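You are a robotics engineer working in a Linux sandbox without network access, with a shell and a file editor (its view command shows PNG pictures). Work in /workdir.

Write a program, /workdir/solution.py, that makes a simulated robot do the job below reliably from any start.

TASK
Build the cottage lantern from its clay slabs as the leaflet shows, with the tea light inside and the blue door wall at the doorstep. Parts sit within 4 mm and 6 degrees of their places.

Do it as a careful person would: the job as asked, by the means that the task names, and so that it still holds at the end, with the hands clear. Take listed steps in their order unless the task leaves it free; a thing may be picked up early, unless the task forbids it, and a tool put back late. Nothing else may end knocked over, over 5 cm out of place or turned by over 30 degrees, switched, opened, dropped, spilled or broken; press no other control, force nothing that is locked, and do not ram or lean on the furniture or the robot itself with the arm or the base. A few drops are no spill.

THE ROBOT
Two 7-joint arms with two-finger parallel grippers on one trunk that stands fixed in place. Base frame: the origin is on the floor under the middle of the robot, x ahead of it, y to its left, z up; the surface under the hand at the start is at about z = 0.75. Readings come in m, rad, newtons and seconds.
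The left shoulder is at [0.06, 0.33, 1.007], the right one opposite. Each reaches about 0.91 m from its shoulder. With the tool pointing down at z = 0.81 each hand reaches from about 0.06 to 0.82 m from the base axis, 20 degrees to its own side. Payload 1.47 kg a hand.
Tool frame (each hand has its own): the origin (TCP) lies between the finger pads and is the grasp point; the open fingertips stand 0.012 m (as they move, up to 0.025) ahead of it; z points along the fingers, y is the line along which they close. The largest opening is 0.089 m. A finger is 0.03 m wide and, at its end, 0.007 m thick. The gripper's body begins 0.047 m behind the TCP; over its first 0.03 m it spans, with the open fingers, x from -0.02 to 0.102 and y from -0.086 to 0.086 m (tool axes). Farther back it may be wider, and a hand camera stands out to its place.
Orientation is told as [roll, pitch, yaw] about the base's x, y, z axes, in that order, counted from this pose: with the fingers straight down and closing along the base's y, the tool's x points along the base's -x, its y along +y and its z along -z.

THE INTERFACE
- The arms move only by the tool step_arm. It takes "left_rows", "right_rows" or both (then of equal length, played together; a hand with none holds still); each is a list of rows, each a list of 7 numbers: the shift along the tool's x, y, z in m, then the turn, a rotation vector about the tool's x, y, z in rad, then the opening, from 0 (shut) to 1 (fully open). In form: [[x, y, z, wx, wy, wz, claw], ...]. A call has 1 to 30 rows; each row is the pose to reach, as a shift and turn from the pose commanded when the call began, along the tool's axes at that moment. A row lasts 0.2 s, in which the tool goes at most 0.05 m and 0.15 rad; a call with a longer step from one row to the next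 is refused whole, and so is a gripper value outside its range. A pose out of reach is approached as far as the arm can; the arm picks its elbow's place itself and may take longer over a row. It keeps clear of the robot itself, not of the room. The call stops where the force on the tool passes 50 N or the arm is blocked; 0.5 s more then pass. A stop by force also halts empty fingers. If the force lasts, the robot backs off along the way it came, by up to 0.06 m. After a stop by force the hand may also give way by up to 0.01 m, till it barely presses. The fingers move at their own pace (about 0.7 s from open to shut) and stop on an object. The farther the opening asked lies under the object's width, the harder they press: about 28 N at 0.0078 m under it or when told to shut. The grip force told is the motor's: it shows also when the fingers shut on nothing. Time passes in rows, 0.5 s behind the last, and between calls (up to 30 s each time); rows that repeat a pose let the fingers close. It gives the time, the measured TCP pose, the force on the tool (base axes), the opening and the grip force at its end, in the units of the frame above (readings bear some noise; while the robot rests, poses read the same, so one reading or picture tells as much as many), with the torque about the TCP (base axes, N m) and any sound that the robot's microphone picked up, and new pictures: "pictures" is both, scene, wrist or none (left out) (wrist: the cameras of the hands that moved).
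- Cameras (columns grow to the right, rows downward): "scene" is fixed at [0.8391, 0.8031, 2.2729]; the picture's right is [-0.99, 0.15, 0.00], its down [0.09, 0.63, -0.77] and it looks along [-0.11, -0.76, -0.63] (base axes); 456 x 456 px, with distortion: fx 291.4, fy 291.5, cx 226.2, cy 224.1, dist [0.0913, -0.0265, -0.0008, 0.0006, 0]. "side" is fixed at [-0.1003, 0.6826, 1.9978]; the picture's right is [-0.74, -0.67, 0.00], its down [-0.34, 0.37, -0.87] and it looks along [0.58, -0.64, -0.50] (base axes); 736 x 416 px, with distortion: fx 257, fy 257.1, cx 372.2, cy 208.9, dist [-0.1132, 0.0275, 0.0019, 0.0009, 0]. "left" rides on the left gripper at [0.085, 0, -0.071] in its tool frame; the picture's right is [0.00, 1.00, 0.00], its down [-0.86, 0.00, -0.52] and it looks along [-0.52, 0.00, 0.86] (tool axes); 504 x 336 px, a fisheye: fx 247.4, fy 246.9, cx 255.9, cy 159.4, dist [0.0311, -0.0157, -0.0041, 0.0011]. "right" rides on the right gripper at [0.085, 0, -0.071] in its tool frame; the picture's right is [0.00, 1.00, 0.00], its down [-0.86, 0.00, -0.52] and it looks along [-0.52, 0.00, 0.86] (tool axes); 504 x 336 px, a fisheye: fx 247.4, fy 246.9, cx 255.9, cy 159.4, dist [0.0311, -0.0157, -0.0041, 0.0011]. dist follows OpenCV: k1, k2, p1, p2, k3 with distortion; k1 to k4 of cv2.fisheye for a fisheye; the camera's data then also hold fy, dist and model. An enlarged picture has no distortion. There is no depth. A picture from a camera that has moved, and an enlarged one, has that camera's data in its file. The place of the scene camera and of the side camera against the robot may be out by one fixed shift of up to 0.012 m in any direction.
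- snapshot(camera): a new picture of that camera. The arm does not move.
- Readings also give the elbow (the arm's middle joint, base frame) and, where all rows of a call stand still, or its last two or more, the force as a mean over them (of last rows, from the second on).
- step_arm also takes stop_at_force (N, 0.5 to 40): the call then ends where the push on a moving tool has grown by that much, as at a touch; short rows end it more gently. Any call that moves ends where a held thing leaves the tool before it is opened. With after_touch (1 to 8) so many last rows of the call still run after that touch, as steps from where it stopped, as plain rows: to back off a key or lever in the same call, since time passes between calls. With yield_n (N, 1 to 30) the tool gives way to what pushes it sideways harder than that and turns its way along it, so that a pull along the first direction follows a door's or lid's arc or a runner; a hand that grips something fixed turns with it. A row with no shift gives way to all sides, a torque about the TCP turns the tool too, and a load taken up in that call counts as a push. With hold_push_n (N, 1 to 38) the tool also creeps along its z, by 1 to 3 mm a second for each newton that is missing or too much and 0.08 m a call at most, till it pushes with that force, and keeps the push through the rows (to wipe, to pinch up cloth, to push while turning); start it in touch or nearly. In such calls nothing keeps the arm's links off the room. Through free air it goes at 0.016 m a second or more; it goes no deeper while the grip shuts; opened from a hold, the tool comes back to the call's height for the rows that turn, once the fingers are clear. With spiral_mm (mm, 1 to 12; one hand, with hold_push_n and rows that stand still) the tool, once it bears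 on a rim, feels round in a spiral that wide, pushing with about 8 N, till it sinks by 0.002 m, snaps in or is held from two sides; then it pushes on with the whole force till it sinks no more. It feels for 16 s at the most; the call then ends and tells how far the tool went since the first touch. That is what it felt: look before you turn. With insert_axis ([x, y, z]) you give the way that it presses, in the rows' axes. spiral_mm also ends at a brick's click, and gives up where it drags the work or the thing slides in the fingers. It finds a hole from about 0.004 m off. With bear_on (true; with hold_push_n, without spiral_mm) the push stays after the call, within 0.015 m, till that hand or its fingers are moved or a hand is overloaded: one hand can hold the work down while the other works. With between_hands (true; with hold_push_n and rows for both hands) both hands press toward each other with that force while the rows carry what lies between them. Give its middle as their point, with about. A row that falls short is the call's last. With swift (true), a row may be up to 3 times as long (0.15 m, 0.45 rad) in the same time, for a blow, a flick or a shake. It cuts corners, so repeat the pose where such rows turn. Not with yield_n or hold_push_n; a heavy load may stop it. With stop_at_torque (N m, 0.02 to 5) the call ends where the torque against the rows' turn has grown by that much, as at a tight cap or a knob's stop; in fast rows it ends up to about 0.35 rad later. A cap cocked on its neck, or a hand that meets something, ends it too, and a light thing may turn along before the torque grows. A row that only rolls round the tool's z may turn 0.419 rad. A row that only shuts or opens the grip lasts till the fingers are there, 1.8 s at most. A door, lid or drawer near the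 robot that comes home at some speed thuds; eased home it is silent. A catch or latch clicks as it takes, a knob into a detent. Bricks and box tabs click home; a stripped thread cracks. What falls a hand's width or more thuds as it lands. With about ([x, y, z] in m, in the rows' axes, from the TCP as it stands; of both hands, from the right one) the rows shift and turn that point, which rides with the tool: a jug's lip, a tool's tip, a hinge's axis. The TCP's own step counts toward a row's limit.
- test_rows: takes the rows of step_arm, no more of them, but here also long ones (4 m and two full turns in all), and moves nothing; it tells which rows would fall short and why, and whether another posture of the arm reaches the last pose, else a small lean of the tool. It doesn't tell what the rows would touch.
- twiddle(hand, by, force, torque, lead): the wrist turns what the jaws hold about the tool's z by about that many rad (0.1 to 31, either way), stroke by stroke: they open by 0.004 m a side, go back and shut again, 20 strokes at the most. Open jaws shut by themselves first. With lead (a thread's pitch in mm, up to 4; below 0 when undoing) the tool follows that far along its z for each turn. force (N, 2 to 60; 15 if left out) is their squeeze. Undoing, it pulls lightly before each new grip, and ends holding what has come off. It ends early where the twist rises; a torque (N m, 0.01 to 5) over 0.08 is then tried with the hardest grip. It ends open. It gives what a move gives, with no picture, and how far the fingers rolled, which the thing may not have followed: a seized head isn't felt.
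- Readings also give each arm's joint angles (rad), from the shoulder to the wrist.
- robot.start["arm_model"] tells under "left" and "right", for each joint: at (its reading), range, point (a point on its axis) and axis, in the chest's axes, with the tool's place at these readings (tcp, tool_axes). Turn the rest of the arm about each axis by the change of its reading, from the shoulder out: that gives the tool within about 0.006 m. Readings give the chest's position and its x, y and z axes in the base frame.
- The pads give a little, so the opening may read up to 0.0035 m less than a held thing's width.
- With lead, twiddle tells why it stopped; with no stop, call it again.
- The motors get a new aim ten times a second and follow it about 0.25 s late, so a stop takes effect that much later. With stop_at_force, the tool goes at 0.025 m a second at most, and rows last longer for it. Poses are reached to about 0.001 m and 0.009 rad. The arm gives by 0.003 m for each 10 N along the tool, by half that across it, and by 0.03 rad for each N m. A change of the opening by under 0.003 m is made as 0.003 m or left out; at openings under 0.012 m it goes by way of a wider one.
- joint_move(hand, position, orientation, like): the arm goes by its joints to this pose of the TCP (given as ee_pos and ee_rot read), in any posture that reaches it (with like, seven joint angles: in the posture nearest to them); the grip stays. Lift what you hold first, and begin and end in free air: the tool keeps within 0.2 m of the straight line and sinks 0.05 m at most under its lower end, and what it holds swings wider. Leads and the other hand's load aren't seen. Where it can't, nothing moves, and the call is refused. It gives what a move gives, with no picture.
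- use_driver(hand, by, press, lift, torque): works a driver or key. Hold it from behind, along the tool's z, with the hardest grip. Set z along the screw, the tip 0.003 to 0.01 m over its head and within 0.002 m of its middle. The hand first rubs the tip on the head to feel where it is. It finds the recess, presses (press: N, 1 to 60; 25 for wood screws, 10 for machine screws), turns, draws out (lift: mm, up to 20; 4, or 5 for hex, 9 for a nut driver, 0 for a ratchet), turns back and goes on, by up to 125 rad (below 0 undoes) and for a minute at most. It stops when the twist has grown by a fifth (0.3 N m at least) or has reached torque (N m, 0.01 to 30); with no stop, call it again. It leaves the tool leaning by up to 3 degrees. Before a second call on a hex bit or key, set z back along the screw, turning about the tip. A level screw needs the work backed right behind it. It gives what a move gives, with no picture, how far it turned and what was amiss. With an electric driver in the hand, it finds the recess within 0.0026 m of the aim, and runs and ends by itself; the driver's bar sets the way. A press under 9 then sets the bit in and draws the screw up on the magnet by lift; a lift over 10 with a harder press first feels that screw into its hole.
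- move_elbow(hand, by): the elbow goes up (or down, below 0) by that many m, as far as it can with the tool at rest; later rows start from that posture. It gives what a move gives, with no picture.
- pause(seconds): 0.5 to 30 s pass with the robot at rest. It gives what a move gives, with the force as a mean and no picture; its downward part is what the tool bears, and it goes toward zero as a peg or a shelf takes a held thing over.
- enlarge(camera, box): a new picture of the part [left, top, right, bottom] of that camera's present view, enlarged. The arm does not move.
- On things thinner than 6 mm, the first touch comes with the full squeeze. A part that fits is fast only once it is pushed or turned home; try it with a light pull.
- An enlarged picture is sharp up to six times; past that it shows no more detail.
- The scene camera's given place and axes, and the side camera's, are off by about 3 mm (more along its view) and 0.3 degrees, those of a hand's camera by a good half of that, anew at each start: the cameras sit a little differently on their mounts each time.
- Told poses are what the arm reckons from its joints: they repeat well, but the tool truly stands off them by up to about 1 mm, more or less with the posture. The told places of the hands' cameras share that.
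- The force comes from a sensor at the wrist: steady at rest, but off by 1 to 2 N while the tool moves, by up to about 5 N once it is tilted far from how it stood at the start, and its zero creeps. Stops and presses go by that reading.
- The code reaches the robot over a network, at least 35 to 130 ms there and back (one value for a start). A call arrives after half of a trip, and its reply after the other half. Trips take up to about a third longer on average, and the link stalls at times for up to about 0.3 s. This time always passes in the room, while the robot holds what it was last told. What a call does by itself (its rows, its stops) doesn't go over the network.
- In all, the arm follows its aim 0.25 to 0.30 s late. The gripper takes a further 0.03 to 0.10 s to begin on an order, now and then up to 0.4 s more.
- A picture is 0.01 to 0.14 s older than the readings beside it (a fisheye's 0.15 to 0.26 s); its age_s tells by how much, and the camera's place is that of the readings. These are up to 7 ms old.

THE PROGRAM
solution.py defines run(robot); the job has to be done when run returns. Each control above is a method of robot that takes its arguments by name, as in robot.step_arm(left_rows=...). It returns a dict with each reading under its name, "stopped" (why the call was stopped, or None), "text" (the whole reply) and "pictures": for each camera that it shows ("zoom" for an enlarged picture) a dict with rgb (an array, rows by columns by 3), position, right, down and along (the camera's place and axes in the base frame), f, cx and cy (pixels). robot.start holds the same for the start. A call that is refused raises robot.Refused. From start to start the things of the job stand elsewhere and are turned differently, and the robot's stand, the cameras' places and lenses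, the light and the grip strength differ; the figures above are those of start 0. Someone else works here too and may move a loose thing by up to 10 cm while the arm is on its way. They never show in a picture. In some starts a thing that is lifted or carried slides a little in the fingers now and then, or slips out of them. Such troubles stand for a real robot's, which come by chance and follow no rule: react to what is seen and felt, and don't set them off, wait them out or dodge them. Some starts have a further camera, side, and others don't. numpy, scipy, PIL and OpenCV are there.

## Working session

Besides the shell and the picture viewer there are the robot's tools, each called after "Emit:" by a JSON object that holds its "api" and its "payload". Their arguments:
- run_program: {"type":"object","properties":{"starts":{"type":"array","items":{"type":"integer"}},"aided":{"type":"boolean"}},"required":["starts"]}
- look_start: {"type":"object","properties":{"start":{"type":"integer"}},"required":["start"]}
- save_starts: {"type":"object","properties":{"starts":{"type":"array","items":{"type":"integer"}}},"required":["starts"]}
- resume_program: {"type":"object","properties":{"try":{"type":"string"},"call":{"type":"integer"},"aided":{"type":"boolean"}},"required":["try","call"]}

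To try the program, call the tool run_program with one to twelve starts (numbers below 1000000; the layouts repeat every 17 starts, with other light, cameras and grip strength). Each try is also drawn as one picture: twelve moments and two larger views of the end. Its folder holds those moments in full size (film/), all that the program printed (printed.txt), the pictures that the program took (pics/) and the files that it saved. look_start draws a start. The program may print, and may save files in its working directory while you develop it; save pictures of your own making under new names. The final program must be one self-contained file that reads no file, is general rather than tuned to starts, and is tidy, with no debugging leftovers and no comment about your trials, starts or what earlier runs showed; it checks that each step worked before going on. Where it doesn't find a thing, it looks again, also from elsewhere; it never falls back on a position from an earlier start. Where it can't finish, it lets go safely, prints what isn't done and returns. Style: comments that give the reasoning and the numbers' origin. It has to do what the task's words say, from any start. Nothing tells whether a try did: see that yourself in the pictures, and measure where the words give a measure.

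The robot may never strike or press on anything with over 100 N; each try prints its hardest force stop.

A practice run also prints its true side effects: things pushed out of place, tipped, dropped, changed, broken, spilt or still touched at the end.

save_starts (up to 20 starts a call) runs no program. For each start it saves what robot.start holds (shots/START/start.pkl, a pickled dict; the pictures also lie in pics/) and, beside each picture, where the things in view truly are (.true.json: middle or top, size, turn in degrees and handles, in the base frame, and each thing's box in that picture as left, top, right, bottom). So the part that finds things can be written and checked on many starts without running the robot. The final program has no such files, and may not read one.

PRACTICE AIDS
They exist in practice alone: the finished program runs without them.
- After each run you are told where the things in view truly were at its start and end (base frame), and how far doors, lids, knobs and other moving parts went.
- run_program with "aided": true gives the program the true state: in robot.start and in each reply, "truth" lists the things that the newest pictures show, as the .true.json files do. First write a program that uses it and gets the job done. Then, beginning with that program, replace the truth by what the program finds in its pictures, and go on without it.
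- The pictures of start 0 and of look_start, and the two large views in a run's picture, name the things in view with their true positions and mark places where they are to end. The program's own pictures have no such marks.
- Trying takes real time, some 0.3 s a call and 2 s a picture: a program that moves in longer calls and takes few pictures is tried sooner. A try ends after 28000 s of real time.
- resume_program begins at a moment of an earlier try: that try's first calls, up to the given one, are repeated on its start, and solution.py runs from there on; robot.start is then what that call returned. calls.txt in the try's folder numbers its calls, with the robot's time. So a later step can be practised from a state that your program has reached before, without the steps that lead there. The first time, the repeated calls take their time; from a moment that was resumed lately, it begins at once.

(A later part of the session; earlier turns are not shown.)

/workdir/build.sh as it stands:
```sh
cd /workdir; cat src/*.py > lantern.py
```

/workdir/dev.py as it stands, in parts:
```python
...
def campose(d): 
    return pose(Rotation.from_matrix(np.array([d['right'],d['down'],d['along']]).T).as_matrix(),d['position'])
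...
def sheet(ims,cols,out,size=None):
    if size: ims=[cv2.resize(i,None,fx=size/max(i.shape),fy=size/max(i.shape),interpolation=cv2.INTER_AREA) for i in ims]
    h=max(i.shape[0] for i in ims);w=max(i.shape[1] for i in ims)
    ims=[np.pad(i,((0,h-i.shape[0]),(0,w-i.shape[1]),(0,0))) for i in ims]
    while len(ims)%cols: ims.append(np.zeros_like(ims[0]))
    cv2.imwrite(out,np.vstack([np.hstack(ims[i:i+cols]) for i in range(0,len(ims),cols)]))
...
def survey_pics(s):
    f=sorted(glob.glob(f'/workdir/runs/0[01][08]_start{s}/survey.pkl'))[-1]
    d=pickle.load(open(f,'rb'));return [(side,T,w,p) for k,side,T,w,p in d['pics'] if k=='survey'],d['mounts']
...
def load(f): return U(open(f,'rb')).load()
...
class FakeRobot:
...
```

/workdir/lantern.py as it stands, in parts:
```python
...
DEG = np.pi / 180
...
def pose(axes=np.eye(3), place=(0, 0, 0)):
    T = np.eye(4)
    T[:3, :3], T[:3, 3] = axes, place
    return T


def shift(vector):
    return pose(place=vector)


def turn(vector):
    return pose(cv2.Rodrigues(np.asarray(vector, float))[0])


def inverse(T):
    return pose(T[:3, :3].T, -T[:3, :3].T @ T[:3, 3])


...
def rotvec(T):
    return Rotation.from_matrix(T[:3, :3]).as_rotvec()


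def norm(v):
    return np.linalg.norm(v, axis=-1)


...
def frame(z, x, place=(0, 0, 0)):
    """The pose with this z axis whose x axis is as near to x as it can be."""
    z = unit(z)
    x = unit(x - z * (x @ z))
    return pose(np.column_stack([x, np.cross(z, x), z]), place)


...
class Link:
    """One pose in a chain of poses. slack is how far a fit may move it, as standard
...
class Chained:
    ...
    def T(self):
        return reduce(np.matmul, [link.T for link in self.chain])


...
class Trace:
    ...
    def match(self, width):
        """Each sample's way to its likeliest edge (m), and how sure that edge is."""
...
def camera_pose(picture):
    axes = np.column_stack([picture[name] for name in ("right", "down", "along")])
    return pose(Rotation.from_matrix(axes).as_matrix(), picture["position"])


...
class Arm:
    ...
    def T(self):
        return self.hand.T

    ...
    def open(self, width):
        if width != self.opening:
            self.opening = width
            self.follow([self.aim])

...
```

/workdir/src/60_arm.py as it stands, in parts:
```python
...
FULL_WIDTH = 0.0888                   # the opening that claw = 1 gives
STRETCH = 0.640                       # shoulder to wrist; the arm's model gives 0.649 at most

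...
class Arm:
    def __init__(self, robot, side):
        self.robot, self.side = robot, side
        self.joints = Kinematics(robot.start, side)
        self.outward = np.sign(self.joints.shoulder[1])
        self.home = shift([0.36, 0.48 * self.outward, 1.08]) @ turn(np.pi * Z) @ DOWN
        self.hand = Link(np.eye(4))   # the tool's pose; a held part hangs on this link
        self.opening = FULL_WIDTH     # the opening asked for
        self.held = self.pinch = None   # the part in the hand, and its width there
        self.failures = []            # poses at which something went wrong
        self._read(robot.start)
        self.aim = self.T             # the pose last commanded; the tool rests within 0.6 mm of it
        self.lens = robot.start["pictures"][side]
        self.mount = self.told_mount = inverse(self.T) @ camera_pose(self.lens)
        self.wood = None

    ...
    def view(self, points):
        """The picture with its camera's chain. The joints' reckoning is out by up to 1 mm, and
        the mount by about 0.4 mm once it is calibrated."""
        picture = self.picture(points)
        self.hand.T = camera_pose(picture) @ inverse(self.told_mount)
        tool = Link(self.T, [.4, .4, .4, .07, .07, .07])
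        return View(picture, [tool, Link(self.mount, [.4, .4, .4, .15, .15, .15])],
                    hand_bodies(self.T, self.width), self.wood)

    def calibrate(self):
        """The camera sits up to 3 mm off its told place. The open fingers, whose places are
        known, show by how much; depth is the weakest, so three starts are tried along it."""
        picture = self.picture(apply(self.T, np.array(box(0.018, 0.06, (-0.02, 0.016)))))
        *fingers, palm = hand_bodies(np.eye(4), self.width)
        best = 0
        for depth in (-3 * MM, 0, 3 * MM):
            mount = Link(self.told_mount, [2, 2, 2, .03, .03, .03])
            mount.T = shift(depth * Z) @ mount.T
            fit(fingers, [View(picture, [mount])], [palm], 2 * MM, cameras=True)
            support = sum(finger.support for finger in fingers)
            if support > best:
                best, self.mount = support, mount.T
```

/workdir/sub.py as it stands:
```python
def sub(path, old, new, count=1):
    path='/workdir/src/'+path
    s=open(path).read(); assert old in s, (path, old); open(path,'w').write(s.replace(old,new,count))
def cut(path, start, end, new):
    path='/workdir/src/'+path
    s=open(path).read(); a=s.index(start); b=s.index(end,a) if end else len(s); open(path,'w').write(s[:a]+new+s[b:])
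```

```bash
cd /workdir && cut -c1-140 runs/018_start1/log.txt | sed -n 1,50p; grep -c BLOCKED runs/018_*/log.txt; grep -v BLOCKED runs/018_start1/log.txt | grep lower
```

```text
[20] stock med 1.7 chimney roof@[ 663 -291  796]t5 crested roof@[ 621 -171  794]t0 chimney pot@[ 348 -276  759]t94
[20] tea light take:r c1.4 t1 w38 at [ 388. -177.  793.] 7s
[25]   refit s0.90 c0.69 moved 2.4 2.6d [-1.1 -0.3 -1. ]
[29] tea light place:r c0.7 t0 w38 at [568.  71. 812.] 0s
[33]   line h0.84 0.4 -0.1d s0.82/583 held 0.1 -0.4 0.3d s0.70
[35]   line h0.86 0.5 -0.0d s0.86/861 held 0.2 -0.3 0.2d s0.68
[36]   lower tea light 1 nudge [0. 0.] to [-0.2  0.7 -0.7] F [-0. -0.  3.] 
[39]   line h0.76 0.2 -0.0d s0.72/701 
[39]   check s0.86 c0.76 moved 0.9 0.2d [-0.1  0.3 -1.1]
[39] post take:l c0.5 t0 w24 at [428.  -5. 837.] 0s
[44]   refit s0.82 c0.97 moved 1.6 0.6d [-1.9  0.2  0.5]
[48] post place:l c0.3 t0 w24 at [634.  37. 844.] 0s
[52]   line h0.87 1.0 0.2d s0.88/693 held -0.0 -0.6 0.5d s0.89
[54]   line h0.84 0.6 0.0d s0.85/785 held -0.0 -0.5 0.6d s0.84
[56]   line h0.86 0.1 -0.0d s0.86/785 held -0.0 -0.5 0.6d s0.84
[58]   line h0.85 0.1 -0.0d s0.86/785 held -0.0 -0.5 0.6d s0.85
[59]   lower post 1 nudge [0. 0.] to [ 0.3 -0.6 16.3] F [ 1. -0.  0.] BLOCKED
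[61]   line h0.84 0.3 0.0d s0.85/788 held -0.0 -0.6 0.5d s0.87
[63]   line h0.85 0.1 0.0d s0.86/782 held -0.0 -0.5 0.5d s0.86
[65]   line h0.85 0.0 -0.0d s0.86/772 held -0.1 -0.5 0.5d s0.84
[66]   lower post 1 nudge [0. 0.] to [ 0.8 -0.6 16.6] F [ 1. -0.  0.] BLOCKED
[68]   line h0.84 0.3 -0.0d s0.85/788 held 0.0 -0.5 0.5d s0.85
[70]   line h0.84 0.1 0.0d s0.84/785 held -0.0 -0.5 0.5d s0.87
[72]   line h0.85 0.1 0.0d s0.86/793 held -0.0 -0.5 0.5d s0.86
[73]   lower post 1 nudge [ 0.1 -1.2] to [ 0.7 -2.  16.3] F [ 0. -1.  1.] BLOCKED
[75]   line h0.84 0.3 0.0d s0.85/801 held -0.0 -0.5 0.5d s0.83
[77]   line h0.84 0.3 -0.0d s0.85/801 held -0.0 -0.5 0.5d s0.85
[79]   line h0.84 0.0 -0.0d s0.84/803 held -0.0 -0.5 0.5d s0.85
[80]   lower post 1 nudge [-0.1  1.2] to [-0.   0.5 15.9] F [ 0.  0. -0.] BLOCKED
[82]   line h0.84 0.1 0.0d s0.85/793 held -0.1 -0.5 0.6d s0.86
[84]   line h0.84 0.1 -0.0d s0.85/793 held -0.0 -0.5 0.5d s0.87
[86]   line h0.84 0.0 -0.0d s0.84/790 held -0.0 -0.5 0.5d s0.85
[87]   lower post 1 nudge [1.2 0.1] to [ 2.1 -0.6 16.4] F [ 1. -1.  0.] BLOCKED
[89]   line h0.85 0.1 -0.0d s0.86/795 held -0.1 -0.5 0.5d s0.87
[91]   line h0.84 0.2 0.0d s0.85/795 held -0.0 -0.5 0.5d s0.84
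[93]   line h0.84 0.0 -0.0d s0.85/793 held -0.1 -0.4 0.5d s0.86
[94]   lower post 1 nudge [-1.2 -0.1] to [-0.2 -1.2 16.3] F [ 0. -0.  0.] BLOCKED
[96]   line h0.84 0.1 0.0d s0.85/782 held 0.0 -0.5 0.5d s0.85
[98]   line h0.85 0.1 -0.0d s0.85/793 held -0.1 -0.5 0.5d s0.85
[100]   line h0.84 0.0 0.0d s0.85/785 held -0.0 -0.5 0.5d s0.86
[101]   lower post 1 nudge [ 1.3 -1.1] to [ 2.2 -1.3 16.5] F [ 1. -1. -0.] BLOCKED
[103]   line h0.84 0.1 0.0d s0.85/790 held -0.0 -0.5 0.5d s0.86
[105]   line h0.84 0.2 -0.0d s0.84/793 held -0.0 -0.4 0.5d s0.86
[107]   line h0.83 0.1 -0.0d s0.84/798 held -0.0 -0.5 0.5d s0.85
[108]   lower post 1 nudge [-1.3  1.1] to [-0.8  1.1 15.2] F [0. 0. 0.] BLOCKED
[110]   line h0.84 0.1 0.0d s0.84/803 held -0.0 -0.5 0.5d s0.86
[112]   line h0.84 0.1 -0.0d s0.85/798 held -0.0 -0.5 0.5d s0.85
[114]   line h0.84 0.1 -0.0d s0.85/798 held -0.0 -0.5 0.6d s0.86
[115]   lower post 1 nudge [-1.1 -1.3] to [-0.5 -2.2 16.5] F [ 1. -0. -0.] BLOCKED
[117]   line h0.85 0.2 -0.0d s0.85/788 held 0.0 -0.5 0.5d s0.86
runs/018_start1/log.txt:73
runs/018_start2/log.txt:16
runs/018_start3/log.txt:0
runs/018_start6/log.txt:66
[36]   lower tea light 1 nudge [0. 0.] to [-0.2  0.7 -0.7] F [-0. -0.  3.] 
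[283]   lower post 1 nudge [-1.3  1.1] to [-1.5  1.8  0.9] F [2. 0. 0.] 
[554]   lower post 1 nudge [-1.3  1. ] to [-0.6  1.6  1.2] F [1. 0. 1.] 
[591]   lower post 1 nudge [-1.1 -1.3] to [-1.3 -0.5  3. ] F [-0.  1.  1.] 
[612]   lower post 1 nudge [0. 0.] to [-0.2  0.3  0.9] F [0. 0. 1.] 
[631]   lower short grey 2 nudge [0. 0.] to [ 0.1 -0.5 -1.3] F [-0.  0.  4.] 
```

```bash
cd /workdir && python3 - <<'E'
from dev import *
ims=[cv2.imread(f'runs/018_start1/{n}.jpg') for n in ('044r','052l','058l','107l')]
sheet([cv2.resize(i,None,fx=1.25,fy=1.25,interpolation=cv2.INTER_CUBIC) for i in ims],2,'v/a.png')
E
grep -n 'post\|SAY' runs/018_start1/log.txt | grep -v 'lower' | cut -c1-120
```

```text
10:[39] post take:l c0.5 t0 w24 at [428.  -5. 837.] 0s
12:[48] post place:l c0.3 t0 w24 at [634.  37. 844.] 0s
54:[123] SAY Looking again: the corner post doesn't go in
55:[143] stock med 2.0 chimney roof@[ 663 -291  795]t5 crested roof@[ 621 -171  793]t0 post:err3/0d chimney pot@[ 348 -2
56:[143] post place:l c3.3 t1 w24 at [634.  37. 842.] 0s
98:[217] SAY Looking again: the corner post doesn't go in
100:[236] post place:l c6.3 t0 w24 at [633.  36. 843.] 0s
131:[286] post take:l c1.3 t15 w24 at [ 468. -220.  835.] 0s
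133:[294] post place:l c0.8 t15 w24 at [622. 119. 843.] 0s
175:[369] SAY Looking again: the corner post doesn't go in
177:[388] post place:l c3.8 t15 w24 at [622. 120. 842.] 0s
219:[462] SAY Looking again: the corner post doesn't go in
221:[481] post place:l c6.8 t16 w24 at [622. 120. 842.] 0s
265:[557] post take:r c0.5 t0 w24 at [ 462. -286.  836.] 0s
267:[566] post place:r c0.3 t0 w24 at [512.  22. 842.] 0s
285:[594] post take:r c0.5 t0 w24 at [ 539. -305.  836.] 0s
287:[602] post place:r c0.3 t0 w24 at [501. 107. 842.] 0s
340:[712] SAY Looking again: the long grey wall doesn't go in
341:[731] stock med 3.0 slab:err3/0d beam:err3/0d chimney roof@[ 662 -292  794]t4 crested roof@[ 621 -171  792]t0 door:e
343:[731] SAY Looking again: no way is found to get the long grey wall into its place
344:[749] stock med 3.0 slab:err3/0d chimney roof@[ 661 -292  794]t4 crested roof@[ 621 -171  792]t0 door:err3/0d long g
346:[749] SAY Looking again: no way is found to get the long grey wall into its place
347:[767] stock med 2.9 chimney roof@[ 662 -292  794]t4 crested roof@[ 621 -171  793]t0 long grey:err32/27d post:err3/1d
349:[767] SAY Looking again: no way is found to get the long grey wall into its place
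350:[785] stock med 3.0 slab:err3/0d chimney roof@[ 661 -292  794]t4 crested roof@[ 621 -171  793]t0 long grey:err32/27d
352:[785] SAY Looking again: no way is found to get the long grey wall into its place
355:[803] SAY Looking again: no way is found to get the long grey wall into its place
356:[821] stock med 3.0 slab:err3/0d beam:err3/0d chimney roof@[ 662 -292  793]t4 crested roof:err3/0d crested roof@[ 62
358:[821] SAY Looking again: no way is found to get the long grey wall into its place
359:[839] stock med 3.0 slab:err3/0d chimney roof@[ 662 -292  794]t4 crested roof@[ 621 -171  793]t0 long grey:err32/31d
361:[839] SAY Looking again: no way is found to get the long grey wall into its place
362:[839] SAY Not done, not in place: door wall, long grey wall, short grey wall, window wall, window wall, gable wall, 
```

View /workdir/v/a.png

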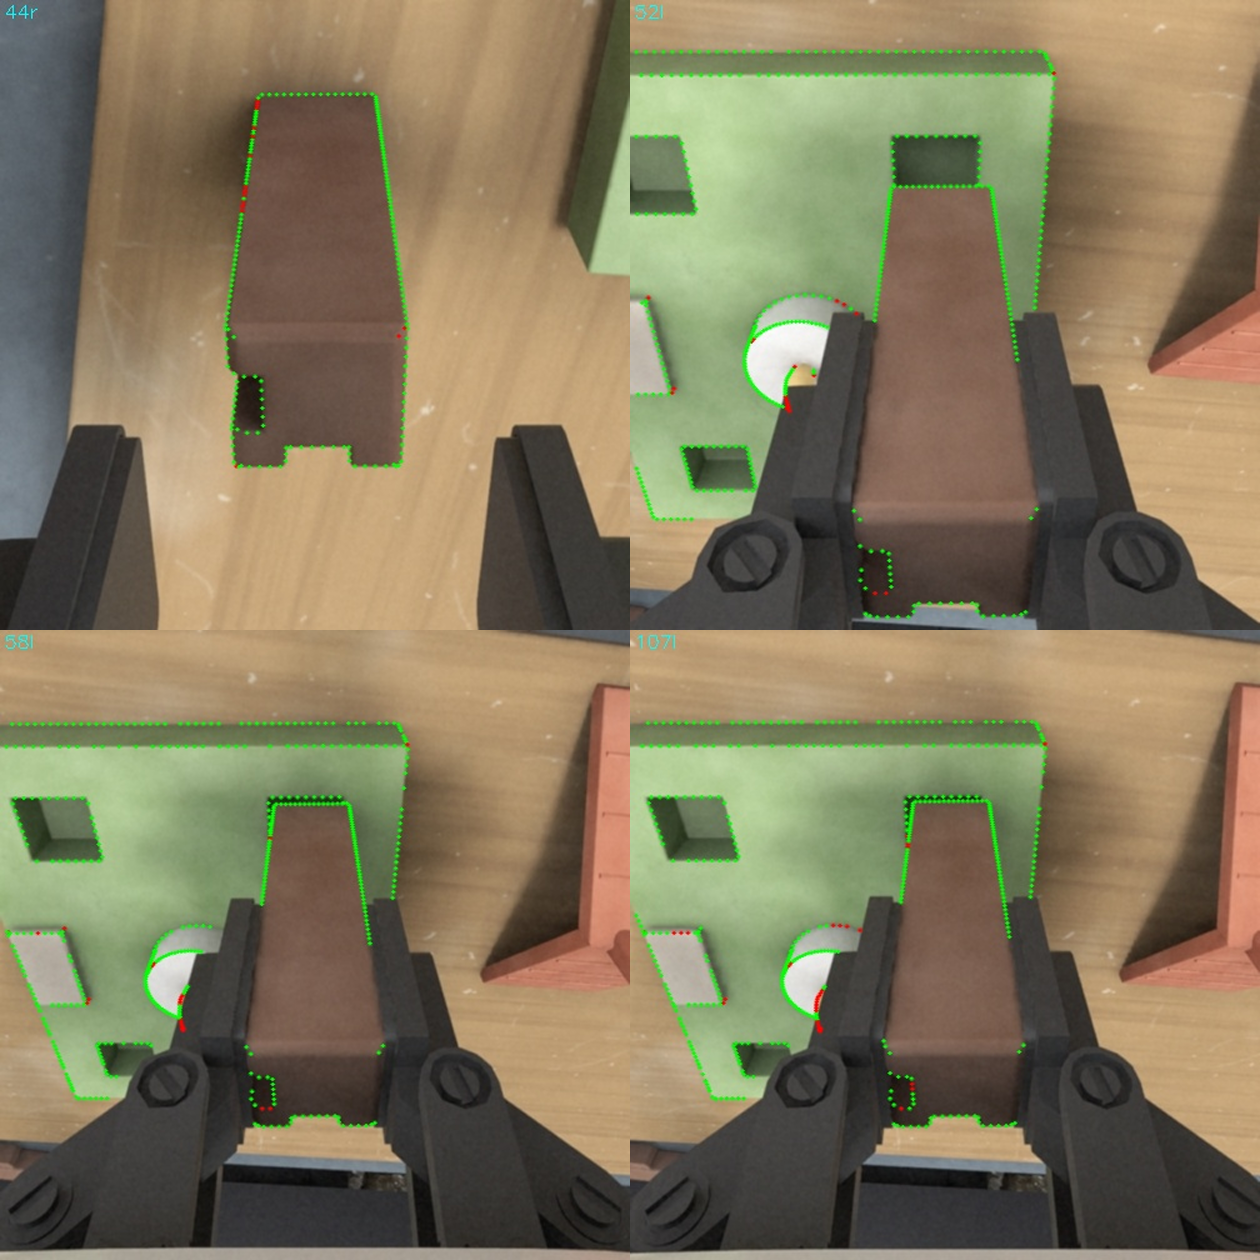

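```bash
cd /workdir && sed -n 44,52p runs/018_start1/mycalls.txt | cut -c1-150; python3 - <<'E'
from dev import *
np.set_printoptions(precision=4)
for n in (52,54,56,58):
    sc,v,p=load(f'runs/018_start1/{n:03d}line.pkl');print(n,v.chain[0].T[:3,3]*1000, p.chain[0].T[:3,3]*1000)
for k in (0,1,2,6):
    st=FakeRobot(k).start
    for side in('left','right'):
        a=Arm(FakeRobot(k),side);print(k,side,a.told_mount[:3,3]*1000,rotvec(a.told_mount)/DEG,st[side+'_ee_rot'],st['pictures'][side]['position'])
E
```

```text
66 118.1 step_arm l (16, [0.2, -0.2, 23.5], 0) [635.8  35.8 859. ] F [ 0.8 -0.4  0. ] w 24.0 stopped in row 7 (left hand): the force on the tool chang
67 119.1 step_arm l (2, [-0.0, 0.0, -3.4], 0) [635.3  36.1 861.9] F [ 0.  -0.4 -1. ] w 24.0 
69 120.4 step_arm l (2, [0.1, -0.1, -0.3], 0) [635.2  36.1 862.8] F [-0.1 -0.4 -1.2] w 24.0 
71 121.6 step_arm l (2, [-0.1, -0.1, 0.1], 0) [635.2  36.2 862.7] F [ 0.  -0.6 -1.3] w 24.0 
73 123.9 step_arm l (16, [0.2, 0.9, 23.5], 0) [635.7  34.8 858.8] F [ 0.4 -0.6  0.6] w 24.0 stopped in row 7 (left hand): the force on the tool change
74 124.9 step_arm l (2, [-0.0, -1.2, -3.8], 0) [635.   35.9 862.7] F [ 0.4 -0.6 -1. ] w 24.0 
76 126.1 step_arm l (2, [0.1, 0.2, -0.2], 0) [635.1  35.8 862.8] F [ 0.7 -0.5 -1.3] w 24.0 
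78 127.4 step_arm l (2, [-0.2, -0.2, 0.1], 0) [635.1  35.8 862.8] F [ 0.5 -0.5 -1. ] w 24.0 
80 129.7 step_arm l (16, [0.2, -1.3, 23.5], 0) [634.9  37.2 858.6] F [ 0.3  0.3 -0.3] w 24.0 stopped in row 7 (left hand): the force on the tool chang
52 [635.2353  34.8809 889.1525] [635.2353  34.8809 889.1525]
54 [635.6336  34.449  862.0058] [635.6336  34.449  862.0058]
56 [635.6406  34.4465 862.0978] [635.6406  34.4465 862.0978]
58 [635.6355  34.4492 862.1036] [635.6355  34.4492 862.1036]
0 left [ 84.    0.4 -71.2] [-24.3418 -24.3274  87.6128] [0.0, 0.0, 0.0] [0.3493 0.1636 1.0948]
0 right [ 84.2008  -0.0052 -71.1002] [-24.2804 -24.3731  87.6484] [0.002, 0.0, 0.003] [ 0.3294 -0.2087  1.0908]
1 left [ 84.4628  -0.9616 -70.9691] [-24.4039 -24.4183  87.6303] [0.0, -0.002, 0.004] [0.4086 0.35   1.0774]
1 right [ 85.4576  -0.8    -71.2711] [-24.3881 -24.3636  87.5042] [0.0, -0.002, 0.0] [ 0.2908 -0.1086  1.1796]
2 left [ 85.2  -0.9 -71. ] [-24.3839 -24.492   87.5766] [0.0, 0.0, 0.0] [0.2906 0.1092 1.1632]
2 right [ 85.5     -0.3418 -70.8995] [-24.3916 -24.4899  87.5585] [-0.002, 0.0, 0.0] [ 0.3116 -0.2382  1.1629]
6 left [ 85.3988   1.2854 -70.8   ] [-24.5136 -24.4013  87.5255] [0.0, 0.0, 0.001] [0.3626 0.1173 1.1282]
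6 right [ 84.9      0.7142 -71.3982] [-24.5094 -24.3949  87.5035] [0.003, 0.0, 0.0] [ 0.3117 -0.2373  1.1818]
```

```bash
cd /workdir && ls runs/018_start1/pics | head -5; python3 - <<'E'
from dev import *
import re
np.set_printoptions(precision=1)
for run,k in (('018_start1',1),('018_start6',6)):
    arms={s:Arm(FakeRobot(k),s) for s in('left','right')}
    calls={}
    for l in open(f'runs/{run}/mycalls.txt'):
        m=re.match(r'(\d+) \S+ \S+ (\w) .*?\[([-\d. ]+)\] F',l)
        if m: calls[int(m[1])]=(m[2],np.array(m[3].split(),float))
    fs=sorted(glob.glob(f'runs/{run}/*line.pkl'))
    last=None
    for f in fs[::3]:
        n=int(f[-11:-8])
        if n-1 not in calls: continue
        sc,v,p=load(f);T=v.chain[0].first;d=T[:3,3]*1000-calls[n-1][1]
        if last is None or norm(d-last)>.4: print(run,n,calls[n-1][0],'d',d,'tool',d@T[:3,:3],'yaw',round(np.arctan2(-T[1,0],-T[0,0])/DEG),'tilt',round(np.arccos(-T[2,2])/DEG))
        last=d
E
```

```text
000_left.json
000_left.png
000_right.json
000_right.png
000_scene.json
018_start1 33 r d [ 0.9 -0.8 -0.3] tool [-1.   0.6  0.3] yaw -68 tilt 0
018_start1 52 l d [ 1.  -2.1 -0.6] tool [0.8 2.2 0.6] yaw -173 tilt 0
018_start1 58 l d [ 1.4 -2.3  0. ] tool [ 1.2  2.4 -0. ] yaw -173 tilt 1
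018_start1 72 l d [ 1.4 -2.  -0.2] tool [1.1 2.1 0.2] yaw -173 tilt 1
018_start1 157 l d [ 1.1 -2.2 -0.3] tool [0.8 2.3 0.4] yaw -173 tilt 0
018_start1 241 l d [ 1.5 -1.8 -0.3] tool [1.3 2.  0.3] yaw -173 tilt 0
018_start1 255 l d [ 1.  -1.9 -0.2] tool [0.7 2.  0.2] yaw -173 tilt 2
018_start1 302 l d [ 1.1 -2.1 -0.2] tool [0.7 2.2 0.4] yaw -173 tilt 15
018_start1 337 l d [ 1.5 -1.6  0.3] tool [1.4 1.7 0. ] yaw -173 tilt 15
018_start1 344 l d [ 1.5 -2.3  0. ] tool [1.2 2.4 0.3] yaw -173 tilt 15
018_start1 414 l d [ 1.2 -1.6  0.2] tool [1.  1.8 0.1] yaw -173 tilt 15
018_start1 456 l d [ 1.  -2.3 -0. ] tool [0.7 2.4 0.2] yaw -173 tilt 16
018_start1 484 l d [ 1.5 -2.2  0.1] tool [1.2 2.3 0.2] yaw -173 tilt 15
018_start1 490 l d [ 1.3 -1.8 -0. ] tool [1.  2.  0.3] yaw -173 tilt 16
018_start1 511 l d [ 1.4 -2.2  0.1] tool [1.1 2.3 0.2] yaw -173 tilt 15
018_start1 518 l d [ 1.3 -1.8  0.2] tool [1.1 1.9 0.1] yaw -173 tilt 16
018_start1 572 r d [0.1 0.3 0.1] tool [-0.2  0.2 -0.1] yaw 7 tilt 0
018_start1 581 r d [ 0.4  0.1 -0.3] tool [-0.4  0.   0.3] yaw 7 tilt 1
018_start1 608 r d [ 0.7 -0.8 -0.1] tool [-0.9  0.6  0.2] yaw -83 tilt 1
018_start1 627 l d [ 1.4 -0.3 -0.1] tool [-0.5  1.4  0.1] yaw -84 tilt 0
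018_start1 646 l d [0.1 0.  0.3] tool [-0.1  0.  -0.3] yaw 6 tilt 0
018_start1 652 l d [-0.3  0.1  0. ] tool [0.3 0.1 0. ] yaw 7 tilt 13
018_start1 661 l d [-0.1 -0.1  0.4] tool [ 0.2 -0.1 -0.4] yaw 7 tilt 13
018_start1 671 l d [-0.2 -0.2  0. ] tool [ 0.2 -0.2  0. ] yaw 6 tilt 16
018_start1 703 l d [-0.1 -0.1  0.5] tool [ 0.2 -0.1 -0.5] yaw 6 tilt 19
018_start6 33 r d [-0.4  1.4 -0.4] tool [ 1.2 -0.7  0.4] yaw -104 tilt 0
018_start6 58 r d [ 1.2  0.4 -0.1] tool [-0.4 -1.2  0.2] yaw 91 tilt 1
018_start6 81 r d [ 1.2  0.6 -0.3] tool [-0.6 -1.2  0.3] yaw 91 tilt 1
018_start6 115 l d [1.1 1.3 0.3] tool [-1.1 -1.1 -0.6] yaw 91 tilt 15
018_start6 121 l d [ 1.1  1.7 -0.1] tool [-1.6 -1.1 -0.4] yaw 91 tilt 15
018_start6 160 r d [ 0.2  1.9 -0. ] tool [ 0.3 -1.9  0. ] yaw -180 tilt 1
018_start6 167 r d [ 0.6  1.8 -0.4] tool [ 0.7 -1.8  0.4] yaw -180 tilt 1
018_start6 209 r d [ 0.8  1.7 -0.8] tool [ 0.8 -1.7  0.8] yaw -180 tilt 1
018_start6 216 r d [ 0.7  1.6 -0.4] tool [ 0.7 -1.6  0.4] yaw -180 tilt 1
018_start6 288 r d [ 0.6  1.7 -0.6] tool [ 0.6 -1.7  0.6] yaw -180 tilt 1
018_start6 309 r d [ 0.5  1.9 -0.5] tool [ 0.5 -1.9  0.5] yaw -180 tilt 1
018_start6 351 r d [ 0.4  1.5 -0.4] tool [ 0.4 -1.5  0.4] yaw -180 tilt 1
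018_start6 422 r d [ 0.8  1.8 -0.5] tool [ 0.9 -1.8  0.5] yaw -179 tilt 1
018_start6 428 r d [ 0.4  1.7 -0.4] tool [ 0.5 -1.7  0.4] yaw -179 tilt 1
018_start6 449 r d [ 0.8  1.6 -0.4] tool [ 0.8 -1.6  0.4] yaw -179 tilt 1
018_start6 545 r d [-0.4  1.2 -0.3] tool [ 1.2 -0.4  0.3] yaw -90 tilt 0
018_start6 566 l d [0.8 1.7 0.3] tool [-1.7 -0.8 -0.3] yaw 90 tilt 0
018_start6 586 r d [ 0.3  1.6 -0.4] tool [ 0.4 -1.6  0.4] yaw -179 tilt 0
018_start6 607 r d [ 0.2  1.7 -0.6] tool [ 0.2 -1.7  0.6] yaw -179 tilt 0
018_start6 614 r d [ 0.7  1.9 -0.5] tool [ 0.7 -1.9  0.5] yaw -180 tilt 0
018_start6 654 l d [-0.3 -0.2  0.2] tool [ 0.3 -0.2 -0.2] yaw 0 tilt 0
018_start6 673 l d [-1.8  1.1 -0.1] tool [ 1.1 -1.8  0.1] yaw -90 tilt 0
018_start6 750 l d [0.7 1.4 0.2] tool [-1.3 -0.7 -0.5] yaw 90 tilt 15
018_start6 773 l d [0.8 1.5 0.4] tool [-1.5 -0.8 -0.4] yaw 90 tilt 0
018_start6 789 r d [-0.3  1.3 -0.1] tool [ 1.3 -0.3  0.1] yaw -90 tilt 0
018_start6 815 l d [-0.3 -0.1 -0.1] tool [ 0.3 -0.1  0.1] yaw 0 tilt 15
018_start6 830 l d [-0.2 -0.3  0.2] tool [ 0.2 -0.3 -0.2] yaw -1 tilt 0
018_start6 859 r d [ 1.3  0.7 -0.3] tool [-0.6 -1.3  0.5] yaw 91 tilt 14
018_start6 883 r d [-0.7  1.1 -0.3] tool [ 1.1 -0.7  0.3] yaw -90 tilt 1
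018_start6 928 r d [-0.5  1.4  0. ] tool [ 1.3 -0.5  0.3] yaw -90 tilt 15
018_start6 952 r d [-0.5  1.  -0.6] tool [ 1.  -0.5  0.6] yaw -90 tilt 1
018_start6 960 r d [-0.8  1.4 -0.9] tool [ 1.4 -0.8  0.9] yaw -90 tilt 0
018_start6 975 r d [-0.2  1.8 -0.5] tool [ 1.3 -1.   0.8] yaw -120 tilt 15
```

```bash
cd /workdir && grep -m2 'stopped in row' runs/018_start1/printed.txt runs/018_start1/calls.txt | cut -c1-300; python3 - <<'E'
from dev import *
np.set_printoptions(precision=2)
N=frame(np.array([-np.sin(31*DEG),0,np.cos(31*DEG)]),Y,[.085,0,-.071])
for k in (1,2,3,6,8,11,16):
    pics,m=survey_pics(k)
    for side in ('left','right'):
        a=Arm(FakeRobot(k),side)
        e0=a.told_mount@inverse(N);s0=camera_pose(a.lens)[:3,3]-(a.T@N)[:3,3]
        E=[];S=[]
        for sd,T,w,p in pics:
            if sd==side:
                E.append(rotvec(inverse(T)@campose(p)@inverse(N))/DEG);S.append((campose(p)[:3,3]-(T@N)[:3,3])*1000);yaw=np.arctan2(-T[1,0],-T[0,0])/DEG
        print(k,side[0],'rot(tool) start',rotvec(e0)/DEG,'later',np.mean(E,0),np.std(E,0),'| shift(base) start',s0*1000,'later',np.mean(S,0),round(yaw))
E
```

```text
1 l rot(tool) start [-0.01 -0.15  0.05] later [ 0.04 -0.09 -0.01] [0.02 0.02 0.03] | shift(base) start [ 0.54 -0.96 -0.03] later [ 0.64 -1.17 -0.07] -180
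1 r rot(tool) start [ 0.01 -0.11 -0.08] later [ 0.05 -0.09 -0.03] [0.02 0.03 0.04] | shift(base) start [-0.46 -0.8   0.27] later [-0.09 -0.58  0.02] 180
2 l rot(tool) start [ 0.06 -0.18  0.02] later [-0.03 -0.13 -0.  ] [0.03 0.02 0.03] | shift(base) start [-0.2 -0.9  0. ] later [ 0.22 -1.1  -0.18] 180
2 r rot(tool) start [ 0.06 -0.19  0.01] later [-0.07 -0.07  0.02] [0.02 0.02 0.03] | shift(base) start [-0.5  -0.34 -0.1 ] later [-0.26 -0.53  0.05] 180
3 l rot(tool) start [ 0.   -0.14 -0.06] later [ 0.02 -0.16 -0.06] [0.03 0.02 0.04] | shift(base) start [-0.6 -0.5 -0.1] later [-0.34 -0.91  0.02] 180
3 r rot(tool) start [ 0.   -0.14 -0.02] later [ 0.04 -0.16 -0.05] [0.02 0.02 0.02] | shift(base) start [-0.6 -0.4 -0.2] later [-0.6  -0.31  0.02] 180
6 l rot(tool) start [-0.06 -0.21 -0.06] later [ 0.07 -0.06 -0.04] [0.04 0.03 0.04] | shift(base) start [-0.4   1.28 -0.2 ] later [-0.4   1.47  0.1 ] 180
6 r rot(tool) start [-0.05 -0.21 -0.08] later [ 0.02 -0.08 -0.06] [0.02 0.03 0.04] | shift(base) start [0.1  0.71 0.4 ] later [0.38 0.84 0.15] 180
8 l rot(tool) start [ 0.06 -0.09  0.1 ] later [-0.07 -0.18  0.02] [0.01 0.03 0.05] | shift(base) start [-0.5  -0.63  0.  ] later [-0.49 -0.98 -0.08] -180
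8 r rot(tool) start [ 0.06 -0.1   0.  ] later [-0.1  -0.17  0.02] [0.03 0.02 0.05] | shift(base) start [-0.4 -0.4  0. ] later [-0.64 -0.07  0.08] 180
11 l rot(tool) start [-0.06 -0.19  0.08] later [ 0.02 -0.09  0.11] [0.08 0.01 0.02] | shift(base) start [1.01 0.16 0.26] later [ 1.32  0.16 -0.11] -180
11 r rot(tool) start [-0.02 -0.19  0.06] later [ 0.02 -0.09  0.1 ] [0.02 0.02 0.02] | shift(base) start [ 0.47 -0.6   0.09] later [ 0.73 -0.24  0.18] -180
16 l rot(tool) start [-0.14 -0.11 -0.12] later [ 0.11 -0.14 -0.06] [0.06 0.04 0.05] | shift(base) start [ 0.74 -1.07 -0.33] later [ 0.82 -0.96 -0.09] 180
16 r rot(tool) start [-0.09 -0.11 -0.1 ] later [ 0.13 -0.12 -0.02] [0.03 0.05 0.04] | shift(base) start [ 0.24 -0.9  -0.03] later [ 0.28 -0.78 -0.07] 180
```

```bash
cd /workdir && python3 - <<'E'
from sub import *
sub('60_arm.py','''STRETCH = 0.640 ''','''MOUNT = frame(np.array([-0.52, 0, 0.86]), Y, (0.085, 0, -0.071))   # a hand's camera, as specified
STRETCH = 0.640 ''')
sub('60_arm.py','''        self.mount = self.told_mount = inverse(self.T) @ camera_pose(self.lens)
''','''        self.mount, self.biases = MOUNT, []
''')
sub('60_arm.py','''        self.hand.T = camera_pose(picture) @ inverse(self.told_mount)
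''','''        # A picture tells its pose with less noise than the readings have, but with an error of
        # about 1 mm that is fixed in the base's axes: their mean difference gives that.
        told, expected = camera_pose(picture), self.T @ MOUNT
        self.biases.append([(told - expected)[:3, 3], rotvec(told @ inverse(expected))])
        place, spin = np.mean(self.biases, 0)
        self.hand.T = pose((turn(-spin) @ told)[:3, :3], told[:3, 3] - place) @ inverse(MOUNT)
''')
sub('60_arm.py','Link(self.told_mount, [2','Link(MOUNT, [2')
E
sh build.sh; awk -F'[][]' '$2>=631 && $2<=731' runs/018_start1/log.txt | cut -c1-120 | head -32
```

```text
[631]   lower short grey 2 nudge [0. 0.] to [ 0.1 -0.5 -1.3] F [-0.  0.  4.] 
[634]   line h0.84 1.4 -0.0d s0.85/354 
[634]   check s0.86 c0.35 moved 0.1 0.1d [-2.3 -0.1  1. ]
[634] long grey take:l c0.6 t0 w8 at [431. 274. 802.] 0s
[639]   refit s0.92 c0.34 moved 1.3 1.7d [0.2 0.4 1.3]
[643] long grey place:l c0.4 t0 w8 at [575.  30. 825.] 0s
[646]   line h0.77 2.9 0.1d s0.77/591 held -1.3 -0.3 -0.2d s0.86
[648]   line h0.80 0.4 -0.0d s0.82/564 held -0.3 -0.6 -0.0d s0.82
[650]   SLID [ -7.18   0.04 -10.08] [ -0.02 -13.25   0.06] True
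[650]   line h0.80 0.5 -0.0d s0.77/567 held 0.3 0.1 -0.1d s0.73
[652]   line h0.82 0.6 -0.0d s0.78/399 held 0.0 0.0 0.1d s0.55
[653]   lower long grey 1 nudge [0. 0.] to [ 0.2 -0.1 73.9] F [ 1. -0.  1.] BLOCKED
[655]   line h0.83 0.7 -0.1d s0.81/402 held 0.1 0.0 -0.2d s0.59
[656]   lower long grey 1 nudge [0. 0.] to [ 0.5 -0.3 73.6] F [ 1. -1.  1.] BLOCKED
[658]   line h0.81 0.5 0.1d s0.82/386 held 0.1 0.0 -0.0d s0.55
[659]   lower long grey 1 nudge [-1.2 -0.1] to [-0.4 -0.1 73.7] F [ 1. -0.  1.] BLOCKED
[661]   line h0.83 0.6 -0.0d s0.79/383 held 0.2 0.1 -0.1d s0.54
[665]   lower long grey 4 nudge [1.2 0.1] to [ 1.9 -0.2 71.7] F [1. 0. 1.] BLOCKED
[667]   SLID [17.24  0.16  2.03] [  0.06 -11.52  -0.15] True
[667]   line h0.81 0.6 -0.1d s0.77/381 held 0.1 0.0 0.1d s0.55
[669]   SLID [-16.94   0.31  -0.72] [ 0.21  9.   -0.37] True
[669]   line h0.78 0.6 0.0d s0.81/449 held -0.0 0.0 0.1d s0.64
[671]   line h0.83 0.2 0.0d s0.85/310 held 0.0 0.0 0.1d s0.59
[675]   lower long grey 4 nudge [ 0.1 -1.2] to [ 0.9 -2.2 72.1] F [ 2. -0.  0.] BLOCKED
[677]   line h0.83 0.4 -0.0d s0.86/307 held -0.4 -0.1 0.0d s0.60
[681]   lower long grey 4 nudge [-0.1  1.2] to [ 1.1  1.  71.6] F [ 1. -0.  1.] BLOCKED
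[683]   line h0.83 0.1 0.0d s0.85/310 held -0.6 -0.2 -0.1d s0.60
[687]   lower long grey 4 nudge [-1.1 -1.3] to [-0.9 -1.3 71.1] F [ 2. -0.  0.] BLOCKED
[689]   line h0.82 0.5 -0.0d s0.84/310 held -1.3 -0.4 -0.2d s0.55
[691]   line h0.83 0.4 -0.0d s0.84/304 held -1.2 -0.4 -0.2d s0.57
[695]   lower long grey 4 nudge [1.1 1.3] to [ 2.5  1.1 70.3] F [ 1.  0. -0.] BLOCKED
[697]   SLID [-1.59  0.22 -0.78] [ 0.08 -3.19 -0.19] True
```

```bash
cd /workdir && cat > m.py <<'E'
import sys,cv2
from dev import sheet
run=sys.argv[1];ims=[cv2.imread(f'runs/{run}/{n}.jpg') for n in sys.argv[2:]]
sheet(ims,min(3,len(ims)) if len(ims)!=4 else 2,'v/a.png')
E
python3 m.py 018_start1 646l 648l 650l 652l 661l 669l
```

```text
(no output)
```

View /workdir/v/a.png

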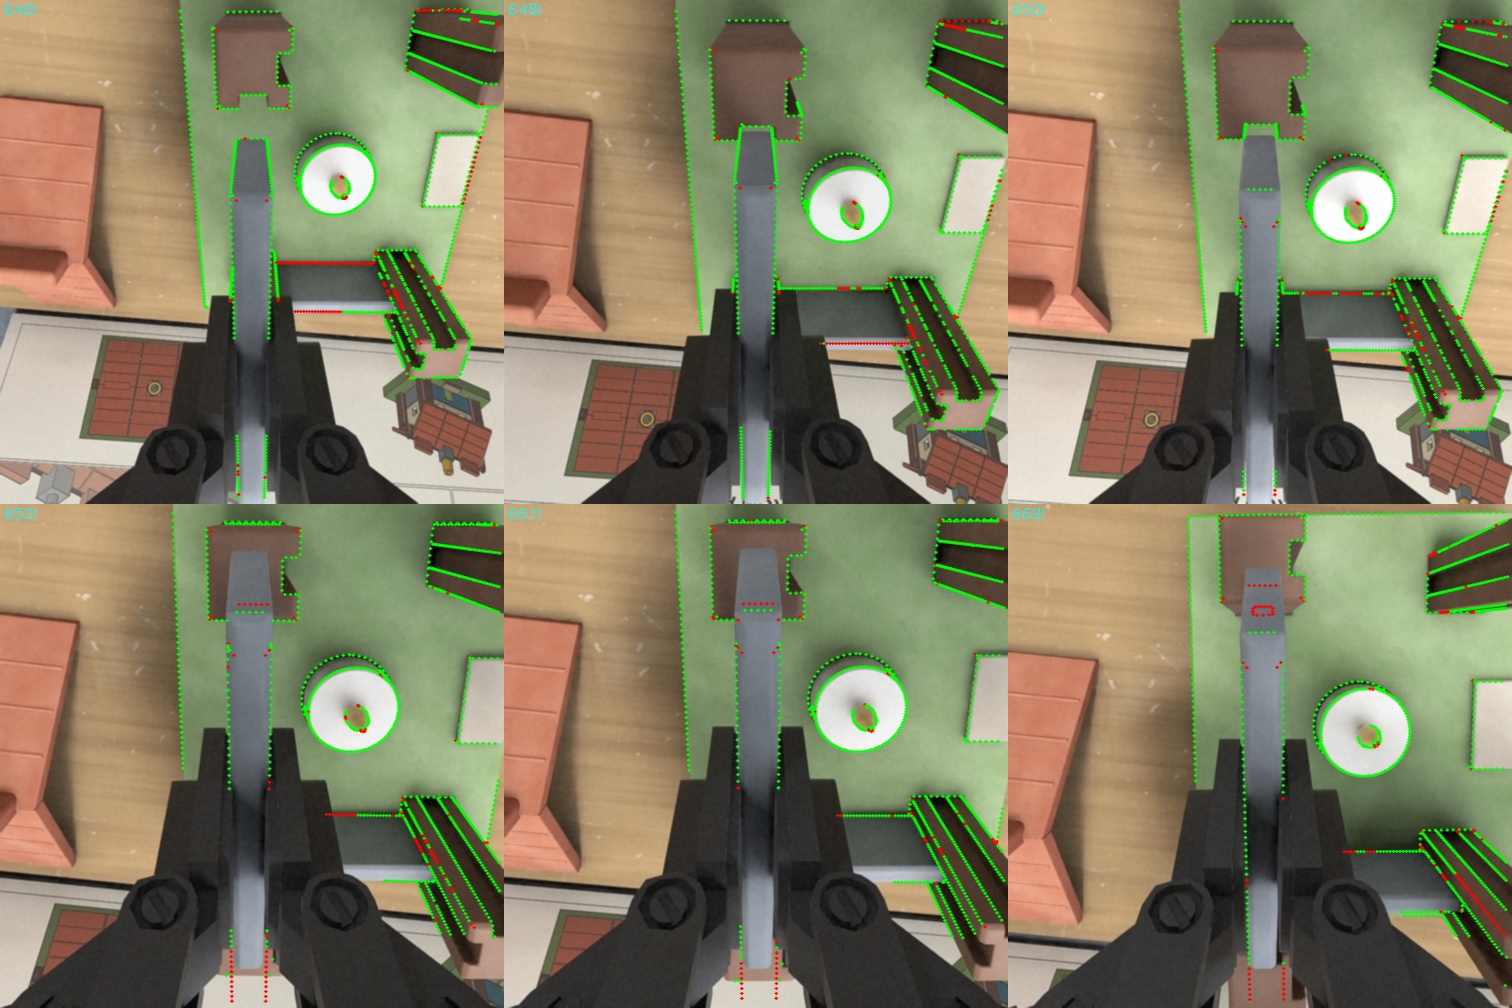

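```bash
cd /workdir && grep SLID runs/018_start[236]/log.txt | cut -c10-120; echo; for s in 2 3 6; do grep -o 'held.*' runs/018_start$s/log.txt | awk '{gsub("d","",$4); if ($2^2>2.3||$3^2>2.3||$4^2>1.5||substr($5,2)<0.65) printf "%s | ", $0}'; echo; done; awk -F'[][]' '$2>=285 && $2<=335' runs/018_start2/log.txt | cut -c1-160; awk -F'[][]' '$2>=125 && $2<=165' runs/018_start3/log.txt | cut -c1-250
```

```text
start2/log.txt:[223]   SLID [ 2.45 -0.03 -1.93] [ 0.11  1.94 -0.11] True
start2/log.txt:[225]   SLID [ 1.17  0.06 -9.  ] [ -0.04 -32.63   0.1 ] True
start2/log.txt:[227]   SLID [ 3.84 -0.01 19.74] [-0.   50.97 -0.11] True
start2/log.txt:[233]   SLID [  8.96  -0.03 -10.22] [ -0.04 -24.29  -0.02] True
start2/log.txt:[243]   SLID [ -2.14  -0.01 -12.33] [  0.   -21.59   0.  ] True
start2/log.txt:[245]   SLID [ 7.35  0.07 -1.2 ] [-0.04 16.1  -0.02] True
start2/log.txt:[247]   SLID [-0.86  0.05 21.76] [ 0.09 53.1   0.05] True
start2/log.txt:[257]   SLID [-8.06 -0.17 -7.78] [-0.2  49.61 -0.42] True
start2/log.txt:[262]   SLID [ -8.4    0.35 -11.03] [  0.43 -63.86   0.13] True
start2/log.txt:[264]   SLID [-6.35  0.19 -9.78] [ 0.12 11.79  0.18] True
start2/log.txt:[267]   SLID [12.82 -0.12 14.96] [ 0.31 27.81 -0.26] True
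start2/log.txt:[277]   SLID [ 2.13 -0.36 15.39] [ -0.22 -23.87  -0.2 ] True
start2/log.txt:[279]   SLID [-14.02   0.07   2.02] [-0.06 13.43  0.12] True
start3/log.txt:[107]   SLID [-0.59  0.1   5.33] [ 0.2   0.73 -0.03] True
start6/log.txt:[654]   SLID [ 0.3   0.04 -1.61] [-0.09  2.92 -0.05] True

held 0.2 -0.0 0.1 s0.61 | held -0.1 -0.0 -0.0 s0.57 | held 1.5 0.2 -0.6 s0.52 | held 0.1 0.0 -0.1 s0.63 | held -0.1 0.1 -0.0 s0.57 | held -0.2 0.2 -0.0 s0.64 | held 0.1 0.0 -0.0 s0.63 | held -0.1 -0.2 0.0 s0.64 | held 0.1 -0.0 0.0 s0.63 | held -0.4 -0.3 0.0 s0.60 | held 0.0 -0.0 0.0 s0.59 | held 0.5 0.3 0.1 s0.61 | held -0.1 -0.1 0.0 s0.62 | 

held -1.6 0.1 0.2 s0.87 | held -1.6 0.0 0.0 s0.87 | held -1.6 0.0 0.1 s0.88 | 
[285] REFUSED step_arm row 1 steps farther than a row can; nothing moved
[285]   lower short grey 4 nudge [-1.1  1.3] to [-1.7 26.8 68.2] F [-2. -1.  2.] BLOCKED
[287]   line h0.82 0.5 -0.0d s0.84/158 held 0.1 -0.0 0.0d s0.63
[289]   line h0.83 0.2 0.1d s0.83/163 held -0.4 -0.3 0.0d s0.60
[291]   line h0.81 0.4 -0.0d s0.75/186 held -0.4 -0.3 0.0d s0.66
[292] REFUSED step_arm row 1 steps farther than a row can; nothing moved
[293] REFUSED step_arm row 1 steps farther than a row can; nothing moved
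[294] REFUSED step_arm row 1 steps farther than a row can; nothing moved
[295] REFUSED step_arm row 1 steps farther than a row can; nothing moved
[295]   lower short grey 4 nudge [-1.3 -1.1] to [-2.9 27.7 68.6] F [-0. -2.  3.] BLOCKED
[297]   line h0.82 0.5 -0.0d s0.81/192 held 0.0 -0.0 0.0d s0.59
[299]   line h0.83 0.5 -0.1d s0.82/194 held 0.5 0.3 0.1d s0.61
[301]   line h0.82 0.5 0.0d s0.81/194 held -0.1 -0.1 0.0d s0.62
[302] REFUSED step_arm row 1 steps farther than a row can; nothing moved
[303] REFUSED step_arm row 1 steps farther than a row can; nothing moved
[304] REFUSED step_arm row 1 steps farther than a row can; nothing moved
[305] REFUSED step_arm row 1 steps farther than a row can; nothing moved
[305]   lower short grey 4 nudge [1.3 1.1] to [-3.8 27.  68.6] F [ 0. -3.  3.] BLOCKED
[306] SAY Looking again: the left arm stopped: out of reach
[326] stock med 1.5 chimney roof@[ 757 -459  796]t4 crested roof@[ 609 -334  794]t0 post:err1/180d short grey:err12/55d chimney pot@[ 465 -301  771]t0
[326] short grey NO LEG
[326] short grey hand over:r c14.1 t39 w8 at [ 455.  -31. 1008.] 5s
[330]   refit s0.41 c-0.17 moved 7.7 3.4d [ 2.2 18.3  2.5]
[330] SAY Looking again: the short grey wall isn't where it was
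[126]   line h0.80 0.5 0.1d s0.78/515 held 0.4 0.1 0.0d s0.80
[128]   lower long grey 2 nudge [0. 0.] to [0.6 0.4 0.1] F [-0.  1.  0.] 
[131]   line h0.80 0.5 -0.0d s0.82/711 
[131]   check s0.89 c0.65 moved 3.3 0.9d [0.5 5.  0.8]
[131] long grey take:r c3.3 t14 w8 at [ 724. -111.  830.] 0s
[134]   refit s0.88 c0.68 moved 0.2 0.8d [0.5 5.1 0.8]
[138] STOP step_arm stopped in row 8 (right hand): the held thing left the tool; the commanded pose is now the measured one
[138] SAY Looking again: the long grey wall has slipped out of the fingers
[156] stock med 1.7 beam:err2/7d chimney roof@[ 672 -515  795]t5 crested roof@[ 802 -396  790]t4 long grey:LOST chimney pot@[ 557 -392  771]t0
[156] long grey NO LEG
[156] short grey take:l c6.1 t0 w8 at [526. 223. 803.] 5s
[160]   refit s0.87 c0.69 moved 1.2 0.4d [0.8 0.3 0.6]
[164] short grey park:l c5.8 t0 w8 at [497.  -3. 803.] 1s
```

```bash
cd /workdir && awk -F'[][]' '$2>=95 && $2<=115' runs/018_start3/log.txt | cut -c1-120; python3 - <<'E'
from dev import *
ims=[cv2.imread(f'runs/018_start{n}.jpg') for n in ('3/105l','3/107l','3/131l','6/654l','2/223l','2/225l')]
sheet(ims,3,'v/a.png')
E
```

```text
[97]   refit s0.88 c0.93 moved 2.1 0.6d [ 1.6 -0.3 -0.1]
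[101] post place:r c0.3 t0 w24 at [641. -41. 843.] 0s
[105]   line h0.85 2.1 0.1d s0.84/284 held 0.6 0.7 -0.1d s0.83
[107]   SLID [-0.59  0.1   5.33] [ 0.2   0.73 -0.03] True
[107]   line h0.82 0.3 0.0d s0.79/294 held 0.2 -0.1 -0.1d s0.82
[109]   line h0.83 0.3 0.0d s0.80/304 held 0.1 -0.0 -0.1d s0.85
[110]   lower post 1 nudge [0. 0.] to [0.7 0.4 0. ] F [-1. -0.  0.] 
[113]   line h0.83 0.6 0.0d s0.80/276 
[113]   check s0.85 c0.65 moved 0.1 0.2d [ 1.1 -0.9 -0.4]
[113] long grey take:r c2.5 t15 w8 at [527.  89. 803.] 0s
```

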